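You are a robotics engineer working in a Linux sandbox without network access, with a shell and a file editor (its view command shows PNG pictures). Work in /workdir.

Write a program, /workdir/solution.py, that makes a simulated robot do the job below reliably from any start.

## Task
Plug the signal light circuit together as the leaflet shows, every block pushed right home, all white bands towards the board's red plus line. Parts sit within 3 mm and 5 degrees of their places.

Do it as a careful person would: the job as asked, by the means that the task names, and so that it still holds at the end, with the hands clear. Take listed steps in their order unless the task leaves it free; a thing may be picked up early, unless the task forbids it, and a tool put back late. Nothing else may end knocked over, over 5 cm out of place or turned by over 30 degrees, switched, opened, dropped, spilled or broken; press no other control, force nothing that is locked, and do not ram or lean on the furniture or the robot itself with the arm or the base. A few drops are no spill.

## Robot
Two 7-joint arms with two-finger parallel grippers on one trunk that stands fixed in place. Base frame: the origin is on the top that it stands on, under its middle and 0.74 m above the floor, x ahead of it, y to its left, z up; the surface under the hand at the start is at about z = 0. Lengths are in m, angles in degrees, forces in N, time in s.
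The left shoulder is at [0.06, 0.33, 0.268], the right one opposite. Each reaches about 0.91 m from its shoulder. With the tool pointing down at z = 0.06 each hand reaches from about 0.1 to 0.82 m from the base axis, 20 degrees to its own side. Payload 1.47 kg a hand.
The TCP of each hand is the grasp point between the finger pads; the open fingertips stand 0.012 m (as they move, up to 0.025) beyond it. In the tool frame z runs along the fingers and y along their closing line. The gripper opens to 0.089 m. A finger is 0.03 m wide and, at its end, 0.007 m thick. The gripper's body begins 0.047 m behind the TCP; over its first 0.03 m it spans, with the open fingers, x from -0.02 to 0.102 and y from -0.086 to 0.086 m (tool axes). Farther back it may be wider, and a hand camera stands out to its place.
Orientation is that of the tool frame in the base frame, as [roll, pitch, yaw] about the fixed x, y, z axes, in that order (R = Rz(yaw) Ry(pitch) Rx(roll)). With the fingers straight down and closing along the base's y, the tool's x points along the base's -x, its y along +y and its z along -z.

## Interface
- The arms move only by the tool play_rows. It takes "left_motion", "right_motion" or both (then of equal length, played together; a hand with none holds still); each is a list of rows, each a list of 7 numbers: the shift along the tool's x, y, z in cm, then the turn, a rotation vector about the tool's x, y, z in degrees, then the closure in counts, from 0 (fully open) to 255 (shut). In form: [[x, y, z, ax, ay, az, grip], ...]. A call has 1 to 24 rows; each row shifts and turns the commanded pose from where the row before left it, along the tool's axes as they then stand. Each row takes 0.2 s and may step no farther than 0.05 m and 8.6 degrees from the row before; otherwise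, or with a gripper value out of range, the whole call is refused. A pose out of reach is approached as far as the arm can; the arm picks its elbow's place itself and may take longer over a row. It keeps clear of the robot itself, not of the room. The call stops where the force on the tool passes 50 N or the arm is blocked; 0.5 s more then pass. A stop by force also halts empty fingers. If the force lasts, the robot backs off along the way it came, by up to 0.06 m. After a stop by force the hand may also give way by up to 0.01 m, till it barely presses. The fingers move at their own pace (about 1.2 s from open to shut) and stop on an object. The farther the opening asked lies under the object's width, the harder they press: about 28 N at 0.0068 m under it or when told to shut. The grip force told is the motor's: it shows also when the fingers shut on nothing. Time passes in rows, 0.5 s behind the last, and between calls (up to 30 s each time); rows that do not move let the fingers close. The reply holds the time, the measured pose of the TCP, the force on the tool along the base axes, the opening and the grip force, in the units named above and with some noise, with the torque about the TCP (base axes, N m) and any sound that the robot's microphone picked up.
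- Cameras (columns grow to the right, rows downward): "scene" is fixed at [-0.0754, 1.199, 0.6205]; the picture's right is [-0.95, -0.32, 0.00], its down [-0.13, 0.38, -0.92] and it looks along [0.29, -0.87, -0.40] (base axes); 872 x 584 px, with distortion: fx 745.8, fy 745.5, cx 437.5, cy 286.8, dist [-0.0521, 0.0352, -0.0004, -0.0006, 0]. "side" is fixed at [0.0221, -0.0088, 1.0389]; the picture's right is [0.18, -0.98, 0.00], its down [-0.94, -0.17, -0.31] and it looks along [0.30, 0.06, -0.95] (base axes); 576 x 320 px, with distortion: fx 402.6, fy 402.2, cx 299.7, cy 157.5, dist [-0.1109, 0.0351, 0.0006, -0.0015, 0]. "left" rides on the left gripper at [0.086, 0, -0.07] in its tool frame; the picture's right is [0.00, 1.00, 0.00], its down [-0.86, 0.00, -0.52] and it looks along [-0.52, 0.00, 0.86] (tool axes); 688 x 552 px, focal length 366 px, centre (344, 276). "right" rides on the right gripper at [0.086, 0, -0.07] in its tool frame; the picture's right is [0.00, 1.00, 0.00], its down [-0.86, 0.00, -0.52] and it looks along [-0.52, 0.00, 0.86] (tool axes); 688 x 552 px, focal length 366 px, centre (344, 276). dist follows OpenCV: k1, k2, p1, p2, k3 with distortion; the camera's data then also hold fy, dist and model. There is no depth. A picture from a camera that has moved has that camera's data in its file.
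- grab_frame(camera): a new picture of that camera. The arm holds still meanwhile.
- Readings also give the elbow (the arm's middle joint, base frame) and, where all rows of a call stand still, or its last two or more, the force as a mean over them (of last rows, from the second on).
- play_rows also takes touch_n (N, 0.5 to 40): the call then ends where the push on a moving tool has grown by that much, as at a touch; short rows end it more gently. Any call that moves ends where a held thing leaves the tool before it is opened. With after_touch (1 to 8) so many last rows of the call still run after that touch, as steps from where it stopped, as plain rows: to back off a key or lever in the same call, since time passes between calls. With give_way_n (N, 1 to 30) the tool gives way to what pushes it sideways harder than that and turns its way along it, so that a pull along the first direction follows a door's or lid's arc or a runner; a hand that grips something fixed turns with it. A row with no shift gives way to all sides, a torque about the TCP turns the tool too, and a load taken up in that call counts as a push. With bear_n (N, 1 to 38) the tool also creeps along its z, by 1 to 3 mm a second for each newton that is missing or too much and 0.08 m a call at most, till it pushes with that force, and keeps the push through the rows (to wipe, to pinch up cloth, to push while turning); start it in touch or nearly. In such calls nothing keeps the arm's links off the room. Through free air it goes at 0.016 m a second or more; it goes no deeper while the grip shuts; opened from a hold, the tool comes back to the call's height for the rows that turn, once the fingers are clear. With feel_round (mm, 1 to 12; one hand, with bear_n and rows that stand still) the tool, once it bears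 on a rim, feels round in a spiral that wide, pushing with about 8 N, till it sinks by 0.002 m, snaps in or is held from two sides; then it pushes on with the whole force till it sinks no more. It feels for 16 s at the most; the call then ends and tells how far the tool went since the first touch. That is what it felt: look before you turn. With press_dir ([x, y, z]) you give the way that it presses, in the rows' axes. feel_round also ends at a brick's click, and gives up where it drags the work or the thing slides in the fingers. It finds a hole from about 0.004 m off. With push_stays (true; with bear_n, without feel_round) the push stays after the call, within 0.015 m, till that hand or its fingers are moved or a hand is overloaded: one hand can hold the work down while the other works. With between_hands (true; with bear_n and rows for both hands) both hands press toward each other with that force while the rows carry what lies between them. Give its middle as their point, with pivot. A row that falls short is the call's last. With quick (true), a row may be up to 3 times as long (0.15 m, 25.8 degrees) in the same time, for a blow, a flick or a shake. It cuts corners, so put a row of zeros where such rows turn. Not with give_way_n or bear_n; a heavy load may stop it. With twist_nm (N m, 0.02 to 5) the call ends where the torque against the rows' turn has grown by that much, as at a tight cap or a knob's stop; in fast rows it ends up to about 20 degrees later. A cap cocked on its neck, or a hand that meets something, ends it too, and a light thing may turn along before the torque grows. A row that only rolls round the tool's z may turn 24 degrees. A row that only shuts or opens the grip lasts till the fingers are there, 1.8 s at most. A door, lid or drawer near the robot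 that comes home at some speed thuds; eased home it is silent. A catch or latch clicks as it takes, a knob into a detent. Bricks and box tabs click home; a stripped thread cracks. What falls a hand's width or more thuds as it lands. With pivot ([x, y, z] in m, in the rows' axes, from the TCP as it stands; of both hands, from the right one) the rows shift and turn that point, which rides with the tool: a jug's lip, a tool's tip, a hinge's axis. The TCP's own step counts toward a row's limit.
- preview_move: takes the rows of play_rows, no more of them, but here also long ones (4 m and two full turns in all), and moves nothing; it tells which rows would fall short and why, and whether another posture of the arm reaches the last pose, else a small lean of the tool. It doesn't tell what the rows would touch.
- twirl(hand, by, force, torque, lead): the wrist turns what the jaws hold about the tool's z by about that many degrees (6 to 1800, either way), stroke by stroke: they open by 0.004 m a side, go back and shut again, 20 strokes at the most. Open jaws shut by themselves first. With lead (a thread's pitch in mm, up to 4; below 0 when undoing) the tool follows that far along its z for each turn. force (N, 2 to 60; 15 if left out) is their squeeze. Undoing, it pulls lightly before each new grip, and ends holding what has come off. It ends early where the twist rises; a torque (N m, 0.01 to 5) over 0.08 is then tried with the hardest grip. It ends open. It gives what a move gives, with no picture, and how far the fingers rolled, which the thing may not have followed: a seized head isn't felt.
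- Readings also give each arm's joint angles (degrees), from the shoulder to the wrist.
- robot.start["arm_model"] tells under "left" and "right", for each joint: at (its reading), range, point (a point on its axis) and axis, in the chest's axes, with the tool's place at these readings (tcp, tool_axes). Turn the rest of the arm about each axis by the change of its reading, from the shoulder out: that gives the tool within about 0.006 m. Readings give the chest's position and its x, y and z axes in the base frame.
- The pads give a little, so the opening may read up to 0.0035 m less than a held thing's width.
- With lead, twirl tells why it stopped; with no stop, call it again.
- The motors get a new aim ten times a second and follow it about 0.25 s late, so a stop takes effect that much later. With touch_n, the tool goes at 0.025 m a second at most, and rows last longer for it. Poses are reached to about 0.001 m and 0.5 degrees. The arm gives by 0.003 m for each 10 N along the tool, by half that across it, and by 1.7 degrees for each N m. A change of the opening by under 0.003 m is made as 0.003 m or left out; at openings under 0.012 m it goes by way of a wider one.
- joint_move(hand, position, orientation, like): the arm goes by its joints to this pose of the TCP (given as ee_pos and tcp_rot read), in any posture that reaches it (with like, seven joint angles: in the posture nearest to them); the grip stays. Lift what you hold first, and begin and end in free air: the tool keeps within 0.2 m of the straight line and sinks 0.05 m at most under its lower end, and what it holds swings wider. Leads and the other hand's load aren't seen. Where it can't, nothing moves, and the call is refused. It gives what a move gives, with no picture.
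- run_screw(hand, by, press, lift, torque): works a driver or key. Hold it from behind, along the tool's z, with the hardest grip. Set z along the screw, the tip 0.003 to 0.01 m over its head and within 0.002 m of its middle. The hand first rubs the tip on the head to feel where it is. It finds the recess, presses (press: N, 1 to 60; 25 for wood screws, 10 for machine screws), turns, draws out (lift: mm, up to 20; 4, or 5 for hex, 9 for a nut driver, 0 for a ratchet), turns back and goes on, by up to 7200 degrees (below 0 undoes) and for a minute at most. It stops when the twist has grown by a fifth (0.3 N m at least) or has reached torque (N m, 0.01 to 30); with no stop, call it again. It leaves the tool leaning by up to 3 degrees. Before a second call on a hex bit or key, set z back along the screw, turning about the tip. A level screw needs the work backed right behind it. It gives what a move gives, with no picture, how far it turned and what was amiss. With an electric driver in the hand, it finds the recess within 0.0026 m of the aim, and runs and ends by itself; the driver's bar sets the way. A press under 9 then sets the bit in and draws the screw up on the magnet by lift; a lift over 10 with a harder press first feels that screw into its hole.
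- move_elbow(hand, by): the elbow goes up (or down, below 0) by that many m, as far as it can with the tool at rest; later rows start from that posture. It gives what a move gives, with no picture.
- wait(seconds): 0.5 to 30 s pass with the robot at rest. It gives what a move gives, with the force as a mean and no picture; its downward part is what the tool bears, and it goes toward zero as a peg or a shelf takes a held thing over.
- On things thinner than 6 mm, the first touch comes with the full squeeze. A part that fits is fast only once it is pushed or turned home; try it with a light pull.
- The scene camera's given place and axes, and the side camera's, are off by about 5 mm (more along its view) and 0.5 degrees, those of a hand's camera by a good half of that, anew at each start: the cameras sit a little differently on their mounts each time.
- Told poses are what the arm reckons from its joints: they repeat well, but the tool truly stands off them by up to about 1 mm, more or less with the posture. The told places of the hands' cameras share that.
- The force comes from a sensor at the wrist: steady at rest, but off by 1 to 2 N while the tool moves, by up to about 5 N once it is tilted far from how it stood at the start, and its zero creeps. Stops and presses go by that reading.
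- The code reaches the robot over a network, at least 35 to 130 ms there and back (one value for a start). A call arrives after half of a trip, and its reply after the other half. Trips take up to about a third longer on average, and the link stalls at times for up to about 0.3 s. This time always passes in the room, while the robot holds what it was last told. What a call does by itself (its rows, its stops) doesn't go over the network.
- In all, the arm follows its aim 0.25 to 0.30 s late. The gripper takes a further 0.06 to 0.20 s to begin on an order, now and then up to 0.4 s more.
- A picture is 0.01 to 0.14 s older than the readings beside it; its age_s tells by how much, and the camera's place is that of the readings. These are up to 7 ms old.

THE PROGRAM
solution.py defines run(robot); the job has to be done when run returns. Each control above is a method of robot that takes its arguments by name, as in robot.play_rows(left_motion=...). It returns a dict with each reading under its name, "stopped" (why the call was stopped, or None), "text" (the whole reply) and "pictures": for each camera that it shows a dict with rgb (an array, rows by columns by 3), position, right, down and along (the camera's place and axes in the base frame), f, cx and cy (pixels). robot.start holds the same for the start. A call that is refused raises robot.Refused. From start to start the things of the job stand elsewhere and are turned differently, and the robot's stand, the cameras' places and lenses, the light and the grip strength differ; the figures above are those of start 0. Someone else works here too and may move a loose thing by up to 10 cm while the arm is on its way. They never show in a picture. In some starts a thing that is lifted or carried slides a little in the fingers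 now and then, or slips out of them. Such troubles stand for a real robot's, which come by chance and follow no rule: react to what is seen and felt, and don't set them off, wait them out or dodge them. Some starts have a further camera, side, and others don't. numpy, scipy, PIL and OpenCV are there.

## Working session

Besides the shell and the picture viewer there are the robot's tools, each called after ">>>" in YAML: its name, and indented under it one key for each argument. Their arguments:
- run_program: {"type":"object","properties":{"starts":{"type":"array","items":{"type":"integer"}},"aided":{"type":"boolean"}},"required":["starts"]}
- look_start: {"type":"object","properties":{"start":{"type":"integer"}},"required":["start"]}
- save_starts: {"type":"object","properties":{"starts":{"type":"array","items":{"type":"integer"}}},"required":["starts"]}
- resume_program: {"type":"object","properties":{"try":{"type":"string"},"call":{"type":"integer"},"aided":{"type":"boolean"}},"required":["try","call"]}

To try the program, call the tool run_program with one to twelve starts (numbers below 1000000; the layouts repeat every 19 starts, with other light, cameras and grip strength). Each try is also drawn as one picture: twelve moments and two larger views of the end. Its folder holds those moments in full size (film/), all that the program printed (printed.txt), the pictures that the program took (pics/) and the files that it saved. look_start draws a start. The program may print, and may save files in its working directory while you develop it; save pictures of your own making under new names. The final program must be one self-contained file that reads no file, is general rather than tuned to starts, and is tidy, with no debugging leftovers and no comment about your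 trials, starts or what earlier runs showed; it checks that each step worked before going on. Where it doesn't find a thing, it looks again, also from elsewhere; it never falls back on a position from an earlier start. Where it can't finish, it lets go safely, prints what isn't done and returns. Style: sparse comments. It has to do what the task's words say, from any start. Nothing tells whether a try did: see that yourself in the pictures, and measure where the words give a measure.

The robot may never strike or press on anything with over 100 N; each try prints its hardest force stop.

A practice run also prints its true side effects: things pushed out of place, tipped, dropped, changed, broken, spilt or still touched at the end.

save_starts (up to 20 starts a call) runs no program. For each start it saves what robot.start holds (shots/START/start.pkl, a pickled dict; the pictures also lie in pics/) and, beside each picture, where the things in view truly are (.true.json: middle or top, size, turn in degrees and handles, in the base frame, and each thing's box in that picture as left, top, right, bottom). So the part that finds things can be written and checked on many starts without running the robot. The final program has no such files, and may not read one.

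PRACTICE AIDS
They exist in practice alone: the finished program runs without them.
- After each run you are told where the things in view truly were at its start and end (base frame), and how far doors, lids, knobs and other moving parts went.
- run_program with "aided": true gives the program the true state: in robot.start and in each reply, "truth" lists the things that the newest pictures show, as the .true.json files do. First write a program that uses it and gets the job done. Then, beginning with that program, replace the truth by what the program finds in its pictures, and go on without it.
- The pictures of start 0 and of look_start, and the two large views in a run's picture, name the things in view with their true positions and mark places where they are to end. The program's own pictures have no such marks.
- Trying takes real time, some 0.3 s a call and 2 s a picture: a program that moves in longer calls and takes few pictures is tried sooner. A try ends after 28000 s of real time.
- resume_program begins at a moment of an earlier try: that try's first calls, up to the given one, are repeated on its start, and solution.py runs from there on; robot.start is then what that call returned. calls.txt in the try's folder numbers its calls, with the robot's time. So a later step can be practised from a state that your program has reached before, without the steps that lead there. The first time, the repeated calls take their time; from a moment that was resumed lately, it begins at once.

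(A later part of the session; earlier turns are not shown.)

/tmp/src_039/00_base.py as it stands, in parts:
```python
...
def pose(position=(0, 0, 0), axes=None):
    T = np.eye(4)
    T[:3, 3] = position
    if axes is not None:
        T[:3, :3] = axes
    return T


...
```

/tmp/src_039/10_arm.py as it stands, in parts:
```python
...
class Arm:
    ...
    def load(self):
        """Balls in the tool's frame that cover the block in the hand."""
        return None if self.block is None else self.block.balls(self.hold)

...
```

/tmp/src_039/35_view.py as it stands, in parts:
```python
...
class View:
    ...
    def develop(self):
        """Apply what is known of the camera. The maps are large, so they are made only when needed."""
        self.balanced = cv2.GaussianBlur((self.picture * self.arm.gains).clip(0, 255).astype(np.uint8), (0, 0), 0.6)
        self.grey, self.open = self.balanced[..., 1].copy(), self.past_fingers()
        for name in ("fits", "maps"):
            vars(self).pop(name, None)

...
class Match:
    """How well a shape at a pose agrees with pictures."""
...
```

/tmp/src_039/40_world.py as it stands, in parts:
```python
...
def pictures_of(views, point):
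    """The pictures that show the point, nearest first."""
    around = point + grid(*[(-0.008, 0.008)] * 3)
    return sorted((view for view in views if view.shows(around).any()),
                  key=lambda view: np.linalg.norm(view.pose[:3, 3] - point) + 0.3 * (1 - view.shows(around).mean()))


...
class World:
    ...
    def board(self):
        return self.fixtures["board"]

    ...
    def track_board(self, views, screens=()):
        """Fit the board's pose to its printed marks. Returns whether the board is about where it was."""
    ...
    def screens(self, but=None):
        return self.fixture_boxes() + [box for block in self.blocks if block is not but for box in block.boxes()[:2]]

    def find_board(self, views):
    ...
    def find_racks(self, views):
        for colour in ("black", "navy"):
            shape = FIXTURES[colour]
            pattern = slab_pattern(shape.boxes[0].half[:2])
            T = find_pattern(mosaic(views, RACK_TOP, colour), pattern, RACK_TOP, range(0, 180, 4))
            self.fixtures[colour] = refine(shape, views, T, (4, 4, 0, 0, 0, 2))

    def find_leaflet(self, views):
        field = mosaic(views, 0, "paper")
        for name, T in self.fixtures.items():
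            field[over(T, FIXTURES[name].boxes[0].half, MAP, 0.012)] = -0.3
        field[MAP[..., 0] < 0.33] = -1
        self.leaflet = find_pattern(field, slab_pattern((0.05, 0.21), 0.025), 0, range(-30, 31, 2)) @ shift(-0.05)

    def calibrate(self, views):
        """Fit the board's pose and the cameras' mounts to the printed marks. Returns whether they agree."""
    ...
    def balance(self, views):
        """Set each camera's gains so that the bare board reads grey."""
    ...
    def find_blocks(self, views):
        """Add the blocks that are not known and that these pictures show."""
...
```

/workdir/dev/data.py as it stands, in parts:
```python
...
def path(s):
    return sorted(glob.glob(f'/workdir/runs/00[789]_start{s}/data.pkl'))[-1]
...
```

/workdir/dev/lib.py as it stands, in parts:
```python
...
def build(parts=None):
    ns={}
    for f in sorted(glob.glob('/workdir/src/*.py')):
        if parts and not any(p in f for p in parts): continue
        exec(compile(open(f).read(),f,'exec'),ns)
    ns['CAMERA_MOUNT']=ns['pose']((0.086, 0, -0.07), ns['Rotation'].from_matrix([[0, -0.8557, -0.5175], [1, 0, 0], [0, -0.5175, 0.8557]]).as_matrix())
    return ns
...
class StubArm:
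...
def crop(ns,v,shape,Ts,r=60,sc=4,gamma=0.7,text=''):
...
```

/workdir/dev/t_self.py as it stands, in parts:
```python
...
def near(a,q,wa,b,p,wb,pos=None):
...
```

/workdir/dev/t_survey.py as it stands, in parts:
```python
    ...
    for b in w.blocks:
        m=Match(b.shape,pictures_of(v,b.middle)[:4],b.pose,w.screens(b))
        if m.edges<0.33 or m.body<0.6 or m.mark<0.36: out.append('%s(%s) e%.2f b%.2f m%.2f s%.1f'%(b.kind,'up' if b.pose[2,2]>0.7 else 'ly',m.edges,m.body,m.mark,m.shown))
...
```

>>> run_program:
  starts: [164,163,169]

```text
start 164: the program ran to its end; ended at 583 s after 388 calls; force stops 0; side effects: none; picture: runs/040_start164/film.png
truly, at the start (base frame, m): plug-in board middle [0.335, 0.07, 0.014], turned -90.0 degrees; battery block middle [0.217, -0.24, 0.01], turned 84.0 degrees; fuse block middle [0.335, 0.347, 0.029], turned -90.0 degrees; link block middle [0.346, -0.217, 0.029], turned -87.0 degrees; green button block middle [0.277, 0.347, 0.029], turned -90.0 degrees; resistor block middle [0.393, 0.283, 0.029], turned -90.0 degrees; green light block middle [0.395, -0.093, 0.011], turned 107.0 degrees; red button block middle [0.404, -0.214, 0.029], turned -87.0 degrees; resistor block middle [0.228, -0.143, 0.011], turned 113.0 degrees; red light block middle [0.235, 0.237, 0.011], turned 93.0 degrees; yellow button block middle [0.343, -0.153, 0.029], turned -87.0 degrees; resistor block middle [0.335, 0.283, 0.029], turned -90.0 degrees; yellow light block middle [0.393, 0.347, 0.033], turned 90.0 degrees; signal circuit leaflet middle [0.592, 0.002, 0.133], turned -89.0 degrees; black block rack middle [0.335, 0.315, 0.011], turned -90.0 degrees; blue block rack middle [0.344, -0.185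, 0.011], turned -87.0 degrees
truly, at the end (base frame, m): plug-in board middle [0.335, 0.07, 0.014], turned -90.0 degrees; battery block middle [0.283, 0.166, 0.053], turned -90.0 degrees; fuse block middle [0.335, 0.166, 0.035], turned -90.0 degrees; link block middle [0.387, 0.166, 0.035], turned -90.0 degrees; green button block middle [0.283, 0.096, 0.035], turned -90.0 degrees; resistor block middle [0.335, 0.096, 0.035], turned -90.0 degrees; green light block middle [0.387, 0.096, 0.039], turned -90.0 degrees; red button block middle [0.283, 0.035, 0.035], turned -90.0 degrees; resistor block middle [0.335, -0.026, 0.035], turned 90.0 degrees; red light block middle [0.387, 0.035, 0.039], turned -90.0 degrees; yellow button block middle [0.283, -0.026, 0.035], turned -90.0 degrees; resistor block middle [0.335, 0.035, 0.035], turned -90.0 degrees; yellow light block middle [0.387, -0.026, 0.039], turned -90.0 degrees; signal circuit leaflet middle [0.592, 0.002, 0.133], turned -89.0 degrees; blue block rack middle [0.344, -0.185, 0.011], turned -87.0 degrees; black block rack middle [0.335, 0.315, 0.011], turned -90.0 degrees
The circuit is complete.

start 163: the program ran to its end; ended at 743 s after 468 calls; force stops 0; side effects: none; picture: runs/040_start163/film.png
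truly, at the start (base frame, m): plug-in board middle [0.335, 0.07, 0.014], turned -90.0 degrees; battery block middle [0.184, -0.246, 0.01], turned -25.0 degrees; fuse block middle [0.335, 0.347, 0.029], turned -90.0 degrees; link block middle [0.344, -0.219, 0.029], turned -86.0 degrees; green button block middle [0.277, 0.347, 0.029], turned -90.0 degrees; resistor block middle [0.449, 0.294, 0.011], turned -71.0 degrees; green light block middle [0.397, -0.15, 0.033], turned -86.0 degrees; red button block middle [0.401, -0.214, 0.029], turned -86.0 degrees; resistor block middle [0.209, -0.173, 0.011], turned -56.0 degrees; red light block middle [0.277, 0.283, 0.033], turned 90.0 degrees; yellow button block middle [0.339, -0.155, 0.029], turned -86.0 degrees; resistor block middle [0.335, 0.283, 0.029], turned -90.0 degrees; yellow light block middle [0.411, 0.438, 0.011], turned 142.0 degrees; signal circuit leaflet middle [0.58, 0.03, 0.133], turned -85.0 degrees; black block rack middle [0.335, 0.315, 0.011], turned -90.0 degrees; blue block rack middle [0.341, -0.187, 0.011], turned -86.0 degrees
truly, at the end (base frame, m): plug-in board middle [0.335, 0.07, 0.014], turned -90.0 degrees; battery block middle [0.284, 0.166, 0.053], turned -90.0 degrees; fuse block middle [0.335, 0.166, 0.035], turned -90.0 degrees; link block middle [0.387, 0.166, 0.035], turned -90.0 degrees; green button block middle [0.283, 0.096, 0.035], turned -90.0 degrees; resistor block middle [0.335, -0.026, 0.035], turned 90.0 degrees; green light block middle [0.387, 0.096, 0.039], turned -90.0 degrees; red button block middle [0.283, 0.035, 0.035], turned -90.0 degrees; resistor block middle [0.335, 0.035, 0.035], turned -90.0 degrees; red light block middle [0.387, 0.035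, 0.039], turned -90.0 degrees; yellow button block middle [0.283, -0.026, 0.035], turned -90.0 degrees; resistor block middle [0.335, 0.096, 0.035], turned -90.0 degrees; yellow light block middle [0.387, -0.026, 0.039], turned -90.0 degrees; blue block rack middle [0.341, -0.187, 0.011], turned -86.0 degrees; signal circuit leaflet middle [0.58, 0.03, 0.133], turned -85.0 degrees; black block rack middle [0.335, 0.315, 0.011], turned -90.0 degrees
The circuit is complete.

start 169: the program ran to its end; ended at 775 s after 496 calls; force stops 0; side effects: none; picture: runs/040_start169/film.png
truly, at the start (base frame, m): plug-in board middle [0.335, 0.07, 0.014], turned -90.0 degrees; battery block middle [0.157, -0.181, 0.01], turned 61.0 degrees; fuse block middle [0.31, 0.417, 0.011], turned -151.0 degrees; link block middle [0.295, -0.275, 0.011], turned -34.0 degrees; green button block middle [0.277, 0.347, 0.029], turned -90.0 degrees; resistor block middle [0.393, 0.283, 0.029], turned -90.0 degrees; green light block middle [0.406, -0.129, 0.033], turned -87.0 degrees; red button block middle [0.409, -0.193, 0.029], turned -87.0 degrees; resistor block middle [0.216, -0.105, 0.011], turned -53.0 degrees; red light block middle [0.2, 0.294, 0.011], turned 4.0 degrees; yellow button block middle [0.348, -0.132, 0.029], turned -87.0 degrees; resistor block middle [0.335, 0.283, 0.029], turned -90.0 degrees; yellow light block middle [0.46, 0.338, 0.011], turned -114.0 degrees; black block rack middle [0.335, 0.315, 0.011], turned -90.0 degrees; blue block rack middle [0.349, -0.164, 0.011], turned -87.0 degrees; signal circuit leaflet middle [0.582, 0.026, 0.133], turned -94.0 degrees
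truly, at the end (base frame, m): plug-in board middle [0.335, 0.071, 0.014], turned -90.0 degrees; battery block middle [0.282, 0.167, 0.053], turned -90.0 degrees; fuse block middle [0.335, 0.167, 0.035], turned 90.0 degrees; link block middle [0.387, 0.167, 0.036], turned 90.0 degrees; green button block middle [0.283, 0.097, 0.035], turned -90.0 degrees; resistor block middle [0.335, 0.097, 0.035], turned -90.0 degrees; green light block middle [0.387, 0.097, 0.039], turned -90.0 degrees; red button block middle [0.283, 0.036, 0.035], turned -90.0 degrees; resistor block middle [0.335, -0.025, 0.035], turned -90.0 degrees; red light block middle [0.387, 0.036, 0.039], turned -90.0 degrees; yellow button block middle [0.283, -0.025, 0.035], turned -90.0 degrees; resistor block middle [0.335, 0.036, 0.035], turned -90.0 degrees; yellow light block middle [0.387, -0.025, 0.039], turned -90.0 degrees; signal circuit leaflet middle [0.582, 0.026, 0.133], turned -94.0 degrees; blue block rack middle [0.349, -0.164, 0.011], turned -87.0 degrees; black block rack middle [0.335, 0.315, 0.011], turned -90.0 degrees
Starting afresh: the pictures of the board do not agree.
The circuit is complete.
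```

```bash
cd /workdir && sed -n 20,337p runs/039_start164/calls.txt | awk '{printf "%s:%s:%s ", $1,$2,substr($4,1,5)} NR%10==0{print ""}'; echo; ls runs/039_start164/pics/*.png | xargs -n1 basename | tr '\n' ' '; echo; cat runs/039_start164/pics/006_left.json; cat dev/mont.py; cat dev/lib.py
```

```text
20:20.9:grab_ 21:22.4:joint 22:23.5:wait 23:23.5:grab_ 24:25.6:joint 25:27.5:joint 26:28.6:wait 27:28.7:grab_ 28:31.8:joint 29:32.9:wait 
30:33.1:grab_ 31:36.3:joint 32:37.4:wait 33:37.5:grab_ 34:38.9:joint 35:42.9:joint 36:44.0:wait 37:44.0:grab_ 38:45.5:joint 39:52.6:joint 
40:53.7:wait 41:53.8:grab_ 42:56.8:joint 43:57.8:wait 44:57.9:grab_ 45:61.2:joint 46:62.3:wait 47:62.4:grab_ 48:73.4:play_ 49:77.9:joint 
50:78.9:wait 51:79.0:grab_ 52:82.4:play_ 53:84.3:play_ 54:85.7:play_ 55:87.9:play_ 56:89.6:play_ 57:91.5:joint 58:95.4:joint 59:96.5:wait 
60:96.6:grab_ 61:97.8:wait 62:97.8:grab_ 63:100.5:play_ 64:102.4:play_ 65:103.8:play_ 66:105.0:play_ 67:108.5:play_ 68:109.5:wait 69:109.6:grab_ 
70:110.7:wait 71:110.8:grab_ 72:112.9:joint 73:115.7:joint 74:116.7:wait 75:118.8:play_ 76:120.5:joint 77:121.8:joint 78:122.9:wait 79:123.0:grab_ 
80:124.3:joint 81:125.4:wait 82:125.5:grab_ 83:127.1:joint 84:128.2:wait 85:128.3:grab_ 86:130.9:joint 87:131.9:wait 88:132.0:grab_ 89:133.7:play_ 
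90:139.1:joint 91:140.2:wait 92:140.3:grab_ 93:141.6:joint 94:142.7:wait 95:142.8:grab_ 96:145.0:joint 97:146.1:wait 98:146.2:grab_ 99:148.3:joint 
100:150.0:joint 101:151.1:wait 102:151.2:grab_ 103:163.6:play_ 104:165.9:joint 105:170.3:joint 106:171.4:wait 107:171.4:grab_ 108:172.7:wait 109:174.3:play_ 
110:175.7:joint 111:179.8:joint 112:180.9:wait 113:181.0:grab_ 114:182.3:joint 115:183.4:wait 116:183.5:grab_ 117:185.1:joint 118:186.2:wait 119:186.3:grab_ 
120:188.0:joint 121:189.1:wait 122:189.2:grab_ 123:190.7:joint 124:191.8:wait 125:191.9:grab_ 126:193.2:joint 127:194.3:wait 128:194.4:grab_ 129:196.6:joint 
130:197.7:wait 131:197.8:grab_ 132:200.0:joint 133:202.5:joint 134:203.6:wait 135:203.7:grab_ 136:218.4:play_ 137:219.6:joint 138:220.6:wait 139:220.7:grab_ 
140:222.8:play_ 141:224.6:play_ 142:226.0:play_ 143:227.8:play_ 144:232.2:joint 145:233.4:wait 146:233.5:grab_ 147:236.8:play_ 148:239.2:play_ 149:256.4:play_ 
150:257.8:play_ 151:258.6:play_ 152:259.4:play_ 153:260.2:play_ 154:261.0:play_ 155:262.0:play_ 156:263.7:play_ 157:264.8:wait 158:264.8:grab_ 159:266.0:wait 
160:267.8:play_ 161:272.2:joint 162:273.2:wait 163:273.3:grab_ 164:274.7:joint 165:275.8:wait 166:275.9:grab_ 167:277.3:joint 168:278.4:wait 169:278.5:grab_ 
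170:280.0:joint 171:281.7:joint 172:282.8:wait 173:282.9:grab_ 174:284.1:joint 175:285.2:wait 176:285.3:grab_ 177:287.4:joint 178:288.5:wait 179:288.6:grab_ 
180:290.8:joint 181:291.9:wait 182:292.0:grab_ 183:293.5:joint 184:295.9:joint 185:297.0:wait 186:297.1:grab_ 187:309.7:play_ 188:311.4:joint 189:312.5:wait 
190:312.6:grab_ 191:314.3:play_ 192:316.1:play_ 193:317.5:play_ 194:319.3:play_ 195:321.4:joint 196:322.4:joint 197:323.5:wait 198:323.6:grab_ 199:326.6:play_ 
200:329.4:play_ 201:330.8:play_ 202:331.6:play_ 203:332.4:play_ 204:333.2:play_ 205:334.0:play_ 206:335.2:play_ 207:336.6:play_ 208:337.7:wait 209:337.8:grab_ 
210:338.9:wait 211:340.7:play_ 212:342.1:joint 213:343.2:wait 214:343.3:grab_ 215:344.8:joint 216:345.9:wait 217:345.9:grab_ 218:347.4:joint 219:348.5:wait 
220:348.6:grab_ 221:350.5:joint 222:351.6:wait 223:351.7:grab_ 224:353.0:joint 225:354.1:wait 226:354.2:grab_ 227:355.6:joint 228:356.6:wait 229:356.7:grab_ 
230:359.0:joint 231:360.1:wait 232:360.2:grab_ 233:361.6:joint 234:364.1:joint 235:365.1:wait 236:365.2:grab_ 237:374.1:play_ 238:378.6:joint 239:379.7:wait 
240:379.8:grab_ 241:381.5:play_ 242:383.3:play_ 243:384.7:play_ 244:386.5:play_ 245:388.6:joint 246:389.6:joint 247:390.7:wait 248:390.8:grab_ 249:393.9:play_ 
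250:396.5:play_ 251:397.9:play_ 252:398.7:play_ 253:399.5:play_ 254:400.3:play_ 255:401.9:play_ 256:403.6:play_ 257:404.6:wait 258:404.7:grab_ 259:405.9:wait 
260:408.1:play_ 261:412.1:joint 262:413.2:wait 263:413.3:grab_ 264:415.4:joint 265:416.6:wait 266:416.7:grab_ 267:418.9:joint 268:420.0:wait 269:420.1:grab_ 
270:422.6:joint 271:423.7:wait 272:423.8:grab_ 273:425.0:joint 274:426.0:wait 275:426.1:grab_ 276:427.4:joint 277:428.5:wait 278:428.6:grab_ 279:430.9:joint 
280:431.9:wait 281:432.0:grab_ 282:434.0:joint 283:436.5:joint 284:437.6:wait 285:437.7:grab_ 286:446.2:play_ 287:447.5:joint 288:449.9:joint 289:451.0:wait 
290:451.1:grab_ 291:453.2:play_ 292:455.8:play_ 293:457.2:play_ 294:459.0:play_ 295:460.6:joint 296:461.6:wait 297:461.7:grab_ 298:464.9:play_ 299:467.5:play_ 
300:469.0:play_ 301:469.8:play_ 302:470.6:play_ 303:471.4:play_ 304:472.2:play_ 305:473.2:play_ 306:474.9:play_ 307:475.9:wait 308:476.0:grab_ 309:477.1:wait 
310:479.3:joint 311:481.4:joint 312:482.5:wait 313:482.6:grab_ 314:484.1:joint 315:485.1:wait 316:485.2:grab_ 317:487.5:joint 318:488.6:wait 319:488.7:grab_ 
320:491.2:joint 321:492.3:wait 322:492.4:grab_ 323:494.8:play_ 324:496.2:joint 325:497.3:wait 326:497.4:grab_ 327:498.7:joint 328:499.8:wait 329:499.9:grab_ 
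330:502.1:joint 331:503.2:wait 332:503.3:grab_ 333:504.7:joint 334:507.2:joint 335:508.3:wait 336:508.4:grab_ 337:515.5:wait 
000_left.png 000_right.png 000_scene.png 000_side.png 006_left.png 009_left.png 013_left.png 016_left.png 020_right.png 023_right.png 027_right.png 032_right.png 036_left.png 039_left.png 045_left.png 050_right.png 054_right.png 057_right.png 063_right.png 075_right.png 077_left.png 086_right.png 088_left.png 098_left.png 101_left.png 105_left.png 108_left.png 113_right.png 116_right.png 119_right.png 124_right.png 130_left.png 137_left.png 141_left.png 144_left.png 147_left.png 150_right.png 154_right.png 157_right.png 162_right.png 167_left.png 175_left.png 188_left.png 194_left.png 197_left.png 200_left.png 204_left.png 207_right.png 211_right.png 214_right.png 218_right.png 223_left.png 231_left.png 243_left.png 248_left.png 252_left.png 255_left.png 258_left.png 261_right.png 264_right.png 267_right.png 272_right.png 276_left.png 285_left.png 296_left.png 301_left.png 304_left.png 307_left.png 310_left.png 314_right.png 317_right.png 320_right.png 324_right.png 330_right.png 337_right.png 349_right.png 354_left.png 357_left.png 360_left.png 363_left.png 368_right.png 371_right.png 374_right.png 378_right.png 
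{"position": [0.1899, 0.1005, 0.3107], "right": [0.0018, 1.0, 0.0011], "down": [0.959, -0.002, 0.2835], "along": [0.2835, 0.0007, -0.959], "f": 365.5, "cx": 344.0, "cy": 276.0, "age_s": 0.032}import sys,cv2,numpy as np
# usage: mont.py out cols scale file[:r][:x0,y0,x1,y1] ...
out,cols,sc=sys.argv[1],int(sys.argv[2]),float(sys.argv[3])
ims=[]
for a in sys.argv[4:]:
    p=a.split(':'); im=cv2.imread(p[0])
    for o in p[1:]:
        if o=='r': im=cv2.rotate(im,cv2.ROTATE_180)
        else:
            x0,y0,x1,y1=map(int,o.split(',')); im=im[y0:y1,x0:x1]
    ims.append(cv2.resize(im,None,fx=sc,fy=sc,interpolation=cv2.INTER_CUBIC if sc>1 else cv2.INTER_AREA))
h=max(i.shape[0] for i in ims); w=max(i.shape[1] for i in ims)
rows=(len(ims)+cols-1)//cols
M=np.zeros((h*rows,w*cols,3),np.uint8)
for k,i in enumerate(ims): M[(k//cols)*h:(k//cols)*h+i.shape[0],(k%cols)*w:(k%cols)*w+i.shape[1]]=i
cv2.imwrite(out,M)
import glob,pickle,numpy as np,sys,json
def build(parts=None):
    ns={}
    for f in sorted(glob.glob('/workdir/src/*.py')):
        if parts and not any(p in f for p in parts): continue
        exec(compile(open(f).read(),f,'exec'),ns)
    ns['CAMERA_MOUNT']=ns['pose']((0.086, 0, -0.07), ns['Rotation'].from_matrix([[0, -0.8557, -0.5175], [1, 0, 0], [0, -0.5175, 0.8557]]).as_matrix())
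    return ns
class Fake:
    """kinematic stand-in"""
    class Refused(Exception): pass
    def __init__(s,start,ns=None):
        s.start=pickle.load(open(f'/workdir/shots/{start}/start.pkl','rb'))
        s.start['truth']=json.load(open(f'/workdir/shots/{start}/pics/000_scene.true.json'))['things']
        s.ns=ns; s.log=[]; s.t=0
        if ns: s.arms={h:ns['Arm'](h,s.start) for h in ('left','right')}
    def reply(s,text=''):
        from scipy.spatial.transform import Rotation as R
        r=dict(stopped=None,text=text,time=s.t)
        for h,a in s.arms.items():
            r[h+'_ee_pos']=a.pose[:3,3]; r[h+'_tcp_rot']=R.from_matrix(a.pose[:3,:3]).as_euler('xyz',degrees=True)
            r[h+'_joint angles']=np.degrees(a.q); r[h+'_contact_force']=np.zeros(3); r[h+'_gripper_width']=a.width
        return r
    def joint_move(s,hand,position,orientation,like):
        from scipy.spatial.transform import Rotation as R
        a=s.arms[hand]; s.t+=1.5+np.abs(np.radians(like)-a.q).max()*0.8; a.q=np.radians(like); a.pose=s.ns['pose'](position,R.from_euler('xyz',orientation,degrees=True).as_matrix())
        s.log.append((hand,'joint',np.round(like))); return s.reply()
    def play_rows(s,left_motion=None,right_motion=None,**o):
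        text=''
        for h,rows in (('left',left_motion),('right',right_motion)):
            if rows is None: continue
            a=s.arms[h]
            for r in rows:
                a.pose=a.pose@s.ns['twist'](np.r_[np.array(r[:3])/100,np.radians(r[3:6])])
                Q,ok=a.solve(a.pose,a.q[None]); a.q=Q[0]; a.width=max(0.021,0.0893-0.000352*r[6])
                if not ok[0]: text='short by'
            s.t+=0.5+0.2*len(rows); s.log.append((h,'rows',len(rows)))
        return s.reply(text)
    def grab_frame(s,camera): return dict(pictures={camera:dict(rgb=np.zeros((4,4,3),np.uint8))},truth=s.start['truth'])
class StubArm:
    def __init__(s,name): s.name=name; s.camera_error=np.eye(4); s.gains=np.ones(3); s.width=0.0887
def views_of(ns,d,arms=None):
    arms=arms or {h:StubArm(h) for h in ('left','right')}
    vs=[]
    for p in d['pics']:
        a=arms[p['hand']]; a.width=p['width']; a.pose=p['pose']; a.mount=ns['CAMERA_MOUNT']; v=ns['View'](p['pic'],a); v.rgb=p['pic']['rgb']; v.tag=p['tag']; vs.append(v)
    return arms,vs
def draw(ns,im,view,shape,T,col=(0,255,255),sc=1,off=(0,0)):
    import cv2
    keep,w,ch,_=ns['exposed'](shape,view,T,())
    keep=keep[shape.edge[keep]|(shape.part[keep]==shape.mark)&(shape.mark>0)]
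    uv=(view.project(ns['apply'](T,shape.points[keep]))-off+0.5)*sc-0.5
    for u,v in uv: cv2.circle(im,(int(u*8),int(v*8)),4,col,-1,cv2.LINE_AA,3)

def calibrated(ns,s):
    import data,os
    d=data.load(s); f=f'/tmp/calib{s}.pkl'; w=ns['World']()
    if not os.path.exists(f):
        arms,vs=views_of(ns,d); sv=[v for v in vs if v.tag=='survey']
        w.find_board(sv); w.calibrate(vs); w.find_racks(sv); w.find_leaflet(sv)
        pickle.dump((arms,w.fixtures,w.leaflet),open(f,'wb'))
    arms,w.fixtures,w.leaflet=pickle.load(open(f,'rb'))
    arms,vs=views_of(ns,d,arms)
    return d,w,arms,vs
def centre_of(ns,kind,T):
    top={'battery':64,'link':30}.get(kind,36 if 'light' in kind else 29)
    return ns['apply'](T,np.array([[0,0,(top-15)/2000]]))[0]

def records(run):
    out=[]
    with open(glob.glob(f'/workdir/runs/{run}*/views.pkl')[0],'rb') as f:
        while True:
            try: out.append(pickle.load(f))
            except (EOFError,pickle.UnpicklingError): return out
def revive(ns,r):
    import cv2
    arms={}
    for h,d in r['arms'].items():
        a=arms[h]=StubArm(h); a.__dict__.update(d)
    a=arms[r['hand']]; o=arms['left' if r['hand']=='right' else 'right']
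    v=ns['View'](dict(rgb=cv2.imdecode(r['png'],1),f=r['f'],cx=r['centre'][0]+0.5,cy=r['centre'][1]+0.5),a,[b.moved(o.pose) for b in ns['gripper_boxes'](o.width)])
    v.rgb=v.picture
    w=ns['World'](); w.fixtures,w.leaflet=r['fixtures'],r['leaflet']
    for k,T,slot in r['blocks']:
        b=ns['Block'](k,T); b.slot=slot; w.blocks.append(b)
    return v,w,arms
def crop(ns,v,shape,Ts,r=60,sc=4,gamma=0.7,text=''):
    import cv2
    c=v.project(ns['apply'](Ts[0],shape.middle[None]))[0].astype(int)
    c=np.clip(c,0,(v.width,v.height))
    im=cv2.copyMakeBorder(v.rgb,r,r,r,r,0)[c[1]:c[1]+2*r,c[0]:c[0]+2*r]
    im=cv2.resize((255*(im/255.)**gamma).astype(np.uint8),None,fx=sc,fy=sc,interpolation=cv2.INTER_CUBIC)
    for T,col in zip(Ts,((0,255,255),(255,0,255),(255,255,0))): draw(ns,im,v,shape,T,col,sc,c-r)
    cv2.putText(im,text,(3,14),0,0.45,(255,0,0),1)
    return im
```

```bash
cd /workdir/runs/039_start164/pics && python3 /workdir/dev/mont.py /tmp/m1.png 4 0.55 086_right.png 088_left.png 130_left.png 167_left.png 175_left.png 188_left.png 231_left.png 243_left.png 276_left.png 285_left.png 296_left.png 330_right.png 337_right.png 349_right.png 124_right.png 378_right.png
```

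```text
(no output)
```

View /tmp/m1.png

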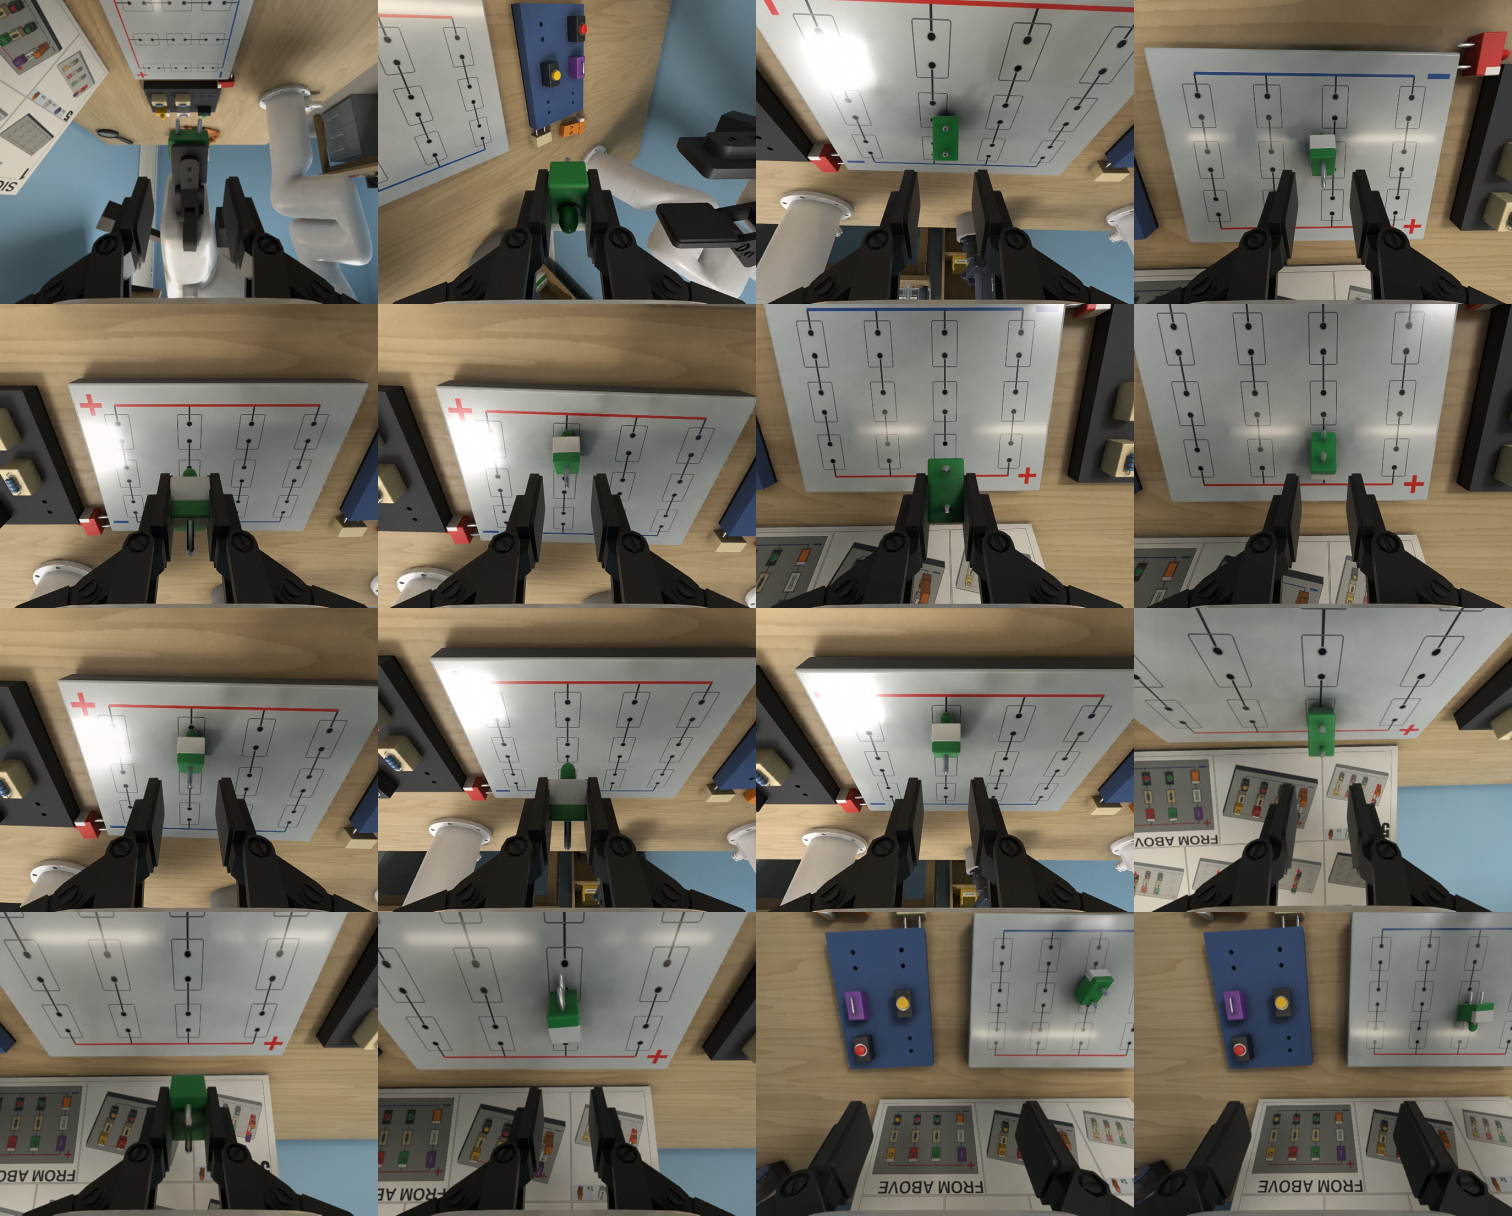

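```bash
cd /workdir && cat > dev/raw.py <<'E'
"""Views from the plain pics/ of a run without hook."""
import glob,json,cv2,numpy as np,os
from lib import *
class Raw:
    def __init__(s,ns,run):
        s.ns=ns; s.dir=glob.glob(f'/workdir/runs/{run}*/pics')[0]
        s.names=sorted((os.path.basename(f)[:-4] for f in glob.glob(s.dir+'/*.png') if not os.path.basename(f).startswith('000')),key=lambda n:int(n.split('_')[0]))
        s.arms={h:StubArm(h) for h in ('left','right')}
    def view(s,k,width=0.0887):
        ns=s.ns; n=s.names[k] if isinstance(k,int) else next(n for n in s.names if int(n.split('_')[0])==int(k))
        j=json.load(open(f'{s.dir}/{n}.json')); j['rgb']=cv2.imread(f'{s.dir}/{n}.png')[...,::-1].copy()
        a=s.arms[n.split('_')[1]]; a.width=width; a.mount=ns['CAMERA_MOUNT']
        R=ns['Rotation'].from_matrix(np.array([j[k] for k in ('right','down','along')]).T).as_matrix()
        a.pose=ns['pose'](j['position'],R)@ns['inverse'](a.mount)
        v=ns['View'](j,a); v.rgb=j['rgb'][...,::-1].copy(); v.name=n; v.tool=a.pose
        return v
    def world(s,first=0):
        w=s.ns['World'](); sv=[s.view(k) for k in range(first,first+8)]; near=[s.view(k) for k in range(first+8,first+14)]
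        assert w.find_board(sv); w.balance(sv); w.find_leaflet(sv)
        for v in near: v.develop()
        ok=w.calibrate(sv+near); w.track_board(sv); w.find_racks(sv); w.find_leaflet(sv)
        return w,sv,near,ok
E
cat > /tmp/r164.py <<'E'
import sys; sys.path.insert(0,'/workdir/dev')
from raw import *
np.set_printoptions(precision=3,suppress=True,linewidth=200)
ns=build(); r=Raw(ns,'039_start164'); w,sv,near,ok=r.world(); print(ok,w.board[:3,3])
globals().update({k:ns[k] for k in ('Match','BLOCKS','pictures_of','RESTS')})
ims=[]
for first,extra in (('098',None),('137','130'),('194',None),('248',None),('301',None),('354',None)):
    i=[int(n.split('_')[0]) for n in r.names].index(int(first))
    vs=[r.view(k) for k in range(i,i+8)]+([r.view(extra,0.033)] if extra else [])
    w.blocks=[]; w.find_blocks(vs)
    for b in w.blocks:
        if b.kind=='green light':
            nv=pictures_of(vs,b.middle)[:4]; m=Match(b.shape,nv,b.pose,w.screens(b))
            print(first,b.middle,'up',b.pose[2,:3],'z axis',b.pose[:3,2],'e%.2f b%.2f m%.2f s%.2f score %.0f'%(m.edges,m.body,m.mark,m.shown,m.score))
            ims.append(np.hstack([crop(ns,v,b.shape,[b.pose],r=45,sc=3,text=v.name) for v in (nv*2)[:4]]))
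cv2.imwrite('/tmp/m2.png',np.vstack(ims))
E
OMP_NUM_THREADS=1 python3 /tmp/r164.py
```

```text
True [0.336 0.07  0.028]
098 [0.321 0.085 0.045] up [0.001 0.23  0.973] z axis [0.23  0.    0.973] e0.29 b0.76 m0.76 s3.94 score 1475
137 [0.321 0.085 0.045] up [0.027 0.214 0.976] z axis [ 0.215 -0.024  0.976] e0.35 b0.82 m0.82 s3.96 score 1737
194 [0.388 0.095 0.046] up [0.071 0.181 0.981] z axis [-0.185  0.062  0.981] e0.28 b0.87 m0.87 s3.93 score 1875
248 [0.383 0.096 0.045] up [-0.042  0.206  0.978] z axis [-0.206 -0.043  0.978] e0.32 b0.88 m0.88 s3.93 score 2013
301 [0.388 0.095 0.047] up [0.074 0.179 0.981] z axis [-0.18   0.073  0.981] e0.27 b0.87 m0.87 s3.94 score 1823
354 [0.356 0.096 0.046] up [0. 1. 0.] z axis [0.996 0.091 0.   ] e0.55 b0.80 m0.80 s4.00 score 2036
```

View /tmp/m2.png

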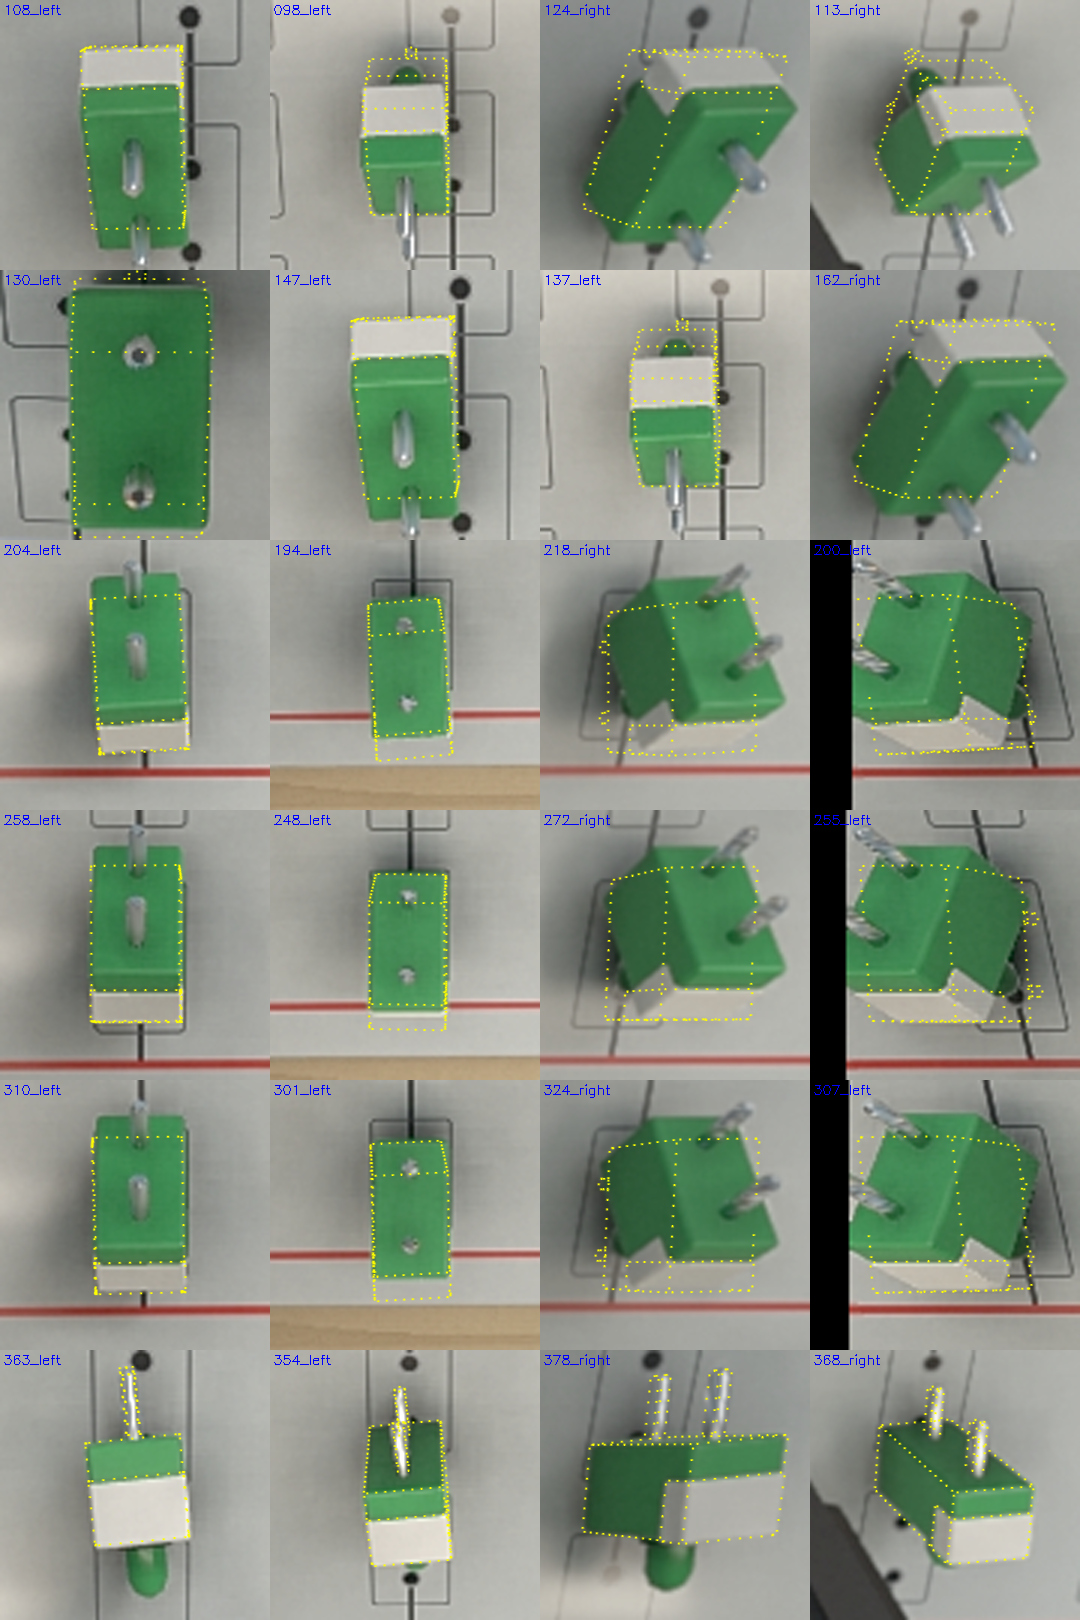

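```bash
cd /workdir && cat > /tmp/r169.py <<'E'
import sys; sys.path.insert(0,'/workdir/dev')
from raw import *
np.set_printoptions(precision=3,suppress=True,linewidth=200)
ns=build(); r=Raw(ns,'039_start169'); print(r.names[:60])
pm=ns['print_misses']; last={}
def pm2(found,board):
    last['found']=found; last['m']=pm(found,board); return last['m']
ns['print_misses']=pm2
ims=[]
for first in (0,14,28,42):
    for a in r.arms.values(): a.camera_error=np.eye(4)
    w=ns['World'](); sv=[r.view(k) for k in range(first,first+8)]; near=[r.view(k) for k in range(first+8,first+14)]
    print(w.find_board(sv)); w.balance(sv); w.find_leaflet(sv)
    for v in near: v.develop()
    ok=w.calibrate(sv+near)
    print(first,ok,[(v.name,len(m),round(float(v.told[2,3]),2)) for v,m in last['found']],np.median(np.abs(last['m'])))
    if ok: print(w.track_board(sv))
    if first==0: cv2.imwrite('/tmp/m3.png',cv2.resize(np.vstack([np.hstack([v.rgb for v in near[:3]]),np.hstack([v.rgb for v in near[3:]])]),None,fx=.7,fy=.7,interpolation=cv2.INTER_AREA))
E
OMP_NUM_THREADS=1 python3 /tmp/r169.py; grep -E " home " runs/040_start163/log.txt | tail -12; sed -n 1,45p runs/040_start169/log.txt | cut -c1-150
```

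```text
['008_left', '011_left', '015_left', '018_left', '022_right', '026_right', '029_right', '034_right', '038_left', '042_left', '047_left', '052_right', '056_right', '059_right', '066_left', '069_left', '073_left', '077_left', '080_right', '084_right', '087_right', '092_right', '096_left', '099_left', '105_left', '110_right', '113_right', '117_right', '123_left', '126_left', '130_left', '133_left', '136_right', '140_right', '143_right', '148_right', '151_left', '155_left', '159_left', '164_right', '167_right', '170_right', '176_left', '180_left', '183_left', '186_left', '189_right', '193_right', '196_right', '200_right', '204_left', '207_left', '211_left', '216_right', '219_right', '223_right', '228_right', '235_right', '247_right', '253_left']
True
0 False [('008_left', 25, 0.31), ('011_left', 14, 0.31), ('015_left', 17, 0.31), ('018_left', 32, 0.31), ('022_right', 23, 0.31), ('026_right', 3, 0.31), ('029_right', 0, 0.31), ('034_right', 22, 0.31), ('038_left', 27, 0.22), ('042_left', 26, 0.21), ('047_left', 28, 0.21), ('052_right', 27, 0.22), ('056_right', 31, 0.21), ('059_right', 29, 0.22)] 0.8135966427915662
True
14 False [('066_left', 25, 0.31), ('069_left', 14, 0.31), ('073_left', 16, 0.31), ('077_left', 33, 0.31), ('080_right', 23, 0.31), ('084_right', 3, 0.31), ('087_right', 0, 0.31), ('092_right', 24, 0.31), ('096_left', 27, 0.21), ('099_left', 26, 0.21), ('105_left', 28, 0.21), ('110_right', 27, 0.22), ('113_right', 26, 0.21), ('117_right', 28, 0.21)] 0.7955857118759724
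True
28 False [('123_left', 25, 0.31), ('126_left', 14, 0.31), ('130_left', 16, 0.31), ('133_left', 32, 0.31), ('136_right', 23, 0.31), ('140_right', 3, 0.31), ('143_right', 0, 0.31), ('148_right', 24, 0.31), ('151_left', 27, 0.21), ('155_left', 26, 0.21), ('159_left', 28, 0.21), ('164_right', 27, 0.22), ('167_right', 27, 0.21), ('170_right', 28, 0.21)] 0.7954354492535174
True
42 False [('176_left', 25, 0.31), ('180_left', 13, 0.31), ('183_left', 16, 0.31), ('186_left', 32, 0.31), ('189_right', 23, 0.31), ('193_right', 3, 0.31), ('196_right', 0, 0.31), ('200_right', 21, 0.31), ('204_left', 27, 0.21), ('207_left', 26, 0.22), ('211_left', 27, 0.22), ('216_right', 27, 0.22), ('219_right', 27, 0.22), ('223_right', 28, 0.21)] 0.7981905345765483
 467  738.0  home [81, 82, 83] green light True z0.9 e0.53 b0.82 m0.82 s2.95
 467  738.0  home [81, 82, 83] resistor True z0.7 e0.50 b0.83 m0.64 s3.00
 467  738.0  home [81, 82, 83] green button True z1.1 e0.55 b0.86 m0.94 s2.99
 467  738.0  home [81, 82, 83] red light True z0.5 e0.51 b0.89 m0.89 s2.95
 467  738.0  home [81, 82, 83] resistor True z-0.7 e0.47 b0.81 m0.62 s3.00
 467  738.0  home [81, 82, 83] red button True z0.6 e0.53 b0.87 m0.93 s2.88
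 467  738.0  home [81, 82, 83] yellow light True z-0.6 e0.36 b0.71 m0.71 s2.97
 467  738.0  home [81, 82, 83] resistor True z0.2 e0.38 b0.89 m0.59 s1.69
 467  738.0  home [81, 82, 83] yellow button True z0.4 e0.60 b0.89 m0.90 s1.96
 467  738.0  home [81, 82, 83] link True z0.3 e0.48 b0.87 m0.87 s2.97
 467  738.0  home [81, 82, 83] fuse True z0.6 e0.40 b0.75 m0.75 s1.66
 467  738.0  home [81, 82, 83] battery True z0.9 e0.37 b0.55 m0.70 s1.98
   1    1.1   rows left 2 [ 4.45 -0.01  5.71  0.    0.    0.  ] 0 {} -> [0.3297, 0.2725, 0.2506] [0.2, -0.1, 0.1] 0.0888 
   1    1.1   err left [-0.3 -0.5  0.6] ang 0.10 tilt 0
   2    2.4   rows right 3 [5.   0.01 7.8  0.   0.   0.  ] 0 {} -> [0.3299, -0.0944, 0.2504] [-0.1, 0.3, 0.2] 0.0888 
   2    2.4   err right [-0.1 -0.5  0.4] ang 0.10 tilt 0
   2    2.4 survey green light 
   3    3.8   joint right [ 0.318 -0.12   0.397] [  39  -47    0  136    0   67 -136] off 1.0 0.0888 
   4    5.6   joint left [0.255 0.1   0.22 ] [  42  -24    0  140   11   75 -142] off 0.0 0.0888 
   7    8.4   joint left [0.255 0.32  0.22 ] [  32  -48  -24  152  -13   88 -160] off 1.0 0.0888 
  10   11.2   joint left [0.415 0.32  0.22 ] [  59  -16  -53  126  -11   79 -168] off 2.0 0.0888 
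  13   14.5   joint left [0.415 0.1   0.22 ] [  36    2   -7  114    8   77 -154] off 8.0 0.0888 
  16   17.1   joint right [ 0.255 -0.1    0.22 ] [  42  -23    0  140   11   75 -142] off 1.0 0.0888 
  19   19.8   joint right [ 0.255 -0.32   0.22 ] [  32  -48  -24  152  -13   88 -160] off 1.0 0.0888 
  22   22.8   joint right [ 0.415 -0.32   0.22 ] [  59  -16  -53  126  -11   79 -168] off 2.0 0.0888 
  25   25.5   joint left [0.278 0.183 0.234] [  31   -6   -1  124    4  102 -154] off 0.0 0.0888 
  26   28.1   joint right [ 0.415 -0.1    0.22 ] [  35    2   -6  114    8   77 -154] off 5.0 0.0888 
  29   33.0   joint left [0.346 0.089 0.145] [ 40 -12   0 144   0  48 -80] off 3.0 0.0888 
  32   37.9   joint left [0.316 0.072 0.145] [ 45 -14   0 146   0  48  45] off 2.0 0.0888 
  35   41.5   joint right [ 0.42  -0.211  0.233] [  23  -20   -7  137    3   59 -154] off 1.0 0.0888 
  36   44.7   joint left [0.346 0.055 0.145] [ 39  -7   5 140   1  48 163] off 5.0 0.0888 
  39   48.7   joint left [0.351 0.452 0.225] [-14 -19  -6 135  -5  77 162] off 1.0 0.0888 
  40   55.8   joint right [0.346 0.089 0.145] [ 89  15 -35 116  11  53 168] off 2.0 0.0888 
  43   60.2   joint right [0.316 0.072 0.145] [ 57   7   1 123   0  50  58] off 2.0 0.0888 
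  46   64.8   joint right [0.346 0.055 0.145] [ 53   8   1 122   0  50 -67] off 6.0 0.0888 
  48   65.9 TROUBLE survey the pictures of the board do not agree
  48   65.9 recover
  49   67.9 survey green light 
  50   69.8   joint right [ 0.429 -0.191  0.286] [ 26 -32  -5 143  -1  48 -66] off 0.0 0.0888 
  51   77.4   joint left [0.255 0.1   0.22 ] [  42  -24    0  140   11   75 -142] off 2.0 0.0888 
  54   80.1   joint left [0.255 0.32  0.22 ] [  35  -49  -26  152  -14   89 -158] off 0.0 0.0888 
  57   82.9   joint left [0.415 0.32  0.22 ] [  59  -16  -53  126  -11   79 -168] off 2.0 0.0888 
  60   86.0   joint left [0.415 0.1   0.22 ] [  36    2   -7  114    8   77 -154] off 7.0 0.0888 
  63   89.6   joint right [ 0.255 -0.1    0.22 ] [  42  -23    0  140   11   75 -142] off 0.0 0.0888 
  66   92.3   joint right [ 0.255 -0.32   0.22 ] [  32  -48  -24  152  -13   88 -160] off 0.0 0.0888 
  69   95.1   joint right [ 0.415 -0.32   0.22 ] [  59  -16  -53  126  -11   79 -168] off 1.0 0.0888 
  72   98.5   joint left [0.294 0.136 0.22 ] [  47  -17   -9  133    1   81 -154] off 1.0 0.0888 
  73  100.3   joint right [ 0.415 -0.1    0.22 ] [  35    2   -6  114    8   77 -154] off 10.0 0.0888 
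  76  105.7   joint left [0.346 0.089 0.145] [ 40 -12   0 144   0  48 -80] off 2.0 0.0888 
  79  110.4   joint left [0.316 0.072 0.145] [ 45 -14   0 146   0  48  45] off 2.0 0.0888 
  82  113.1   joint right [ 0.488 -0.169  0.249] [  19   -8    0  124    4   58 -154] off 1.0 0.0888 
  83  116.3   joint left [0.346 0.055 0.145] [ 39  -7   5 140   1  48 163] off 5.0 0.0888 
  86  119.2   joint left [0.45  0.325 0.207] [  5 -10  -3 130  -4  65 162] off 0.0 0.0888 
  87  126.4   joint right [0.346 0.089 0.145] [ 89  15 -35 116  11  53 168] off 3.0 0.0888 
  90  130.8   joint right [0.316 0.072 0.145] [ 57   7   1 123   0  50  58] off 1.0 0.0888 
  93  135.4   joint right [0.346 0.055 0.145] [ 53   8   1 122   0  50 -67] off 7.0 0.0888 
  95  136.5  board 14 True [-0.1  0.   0.   0.   0.   0. ]
```

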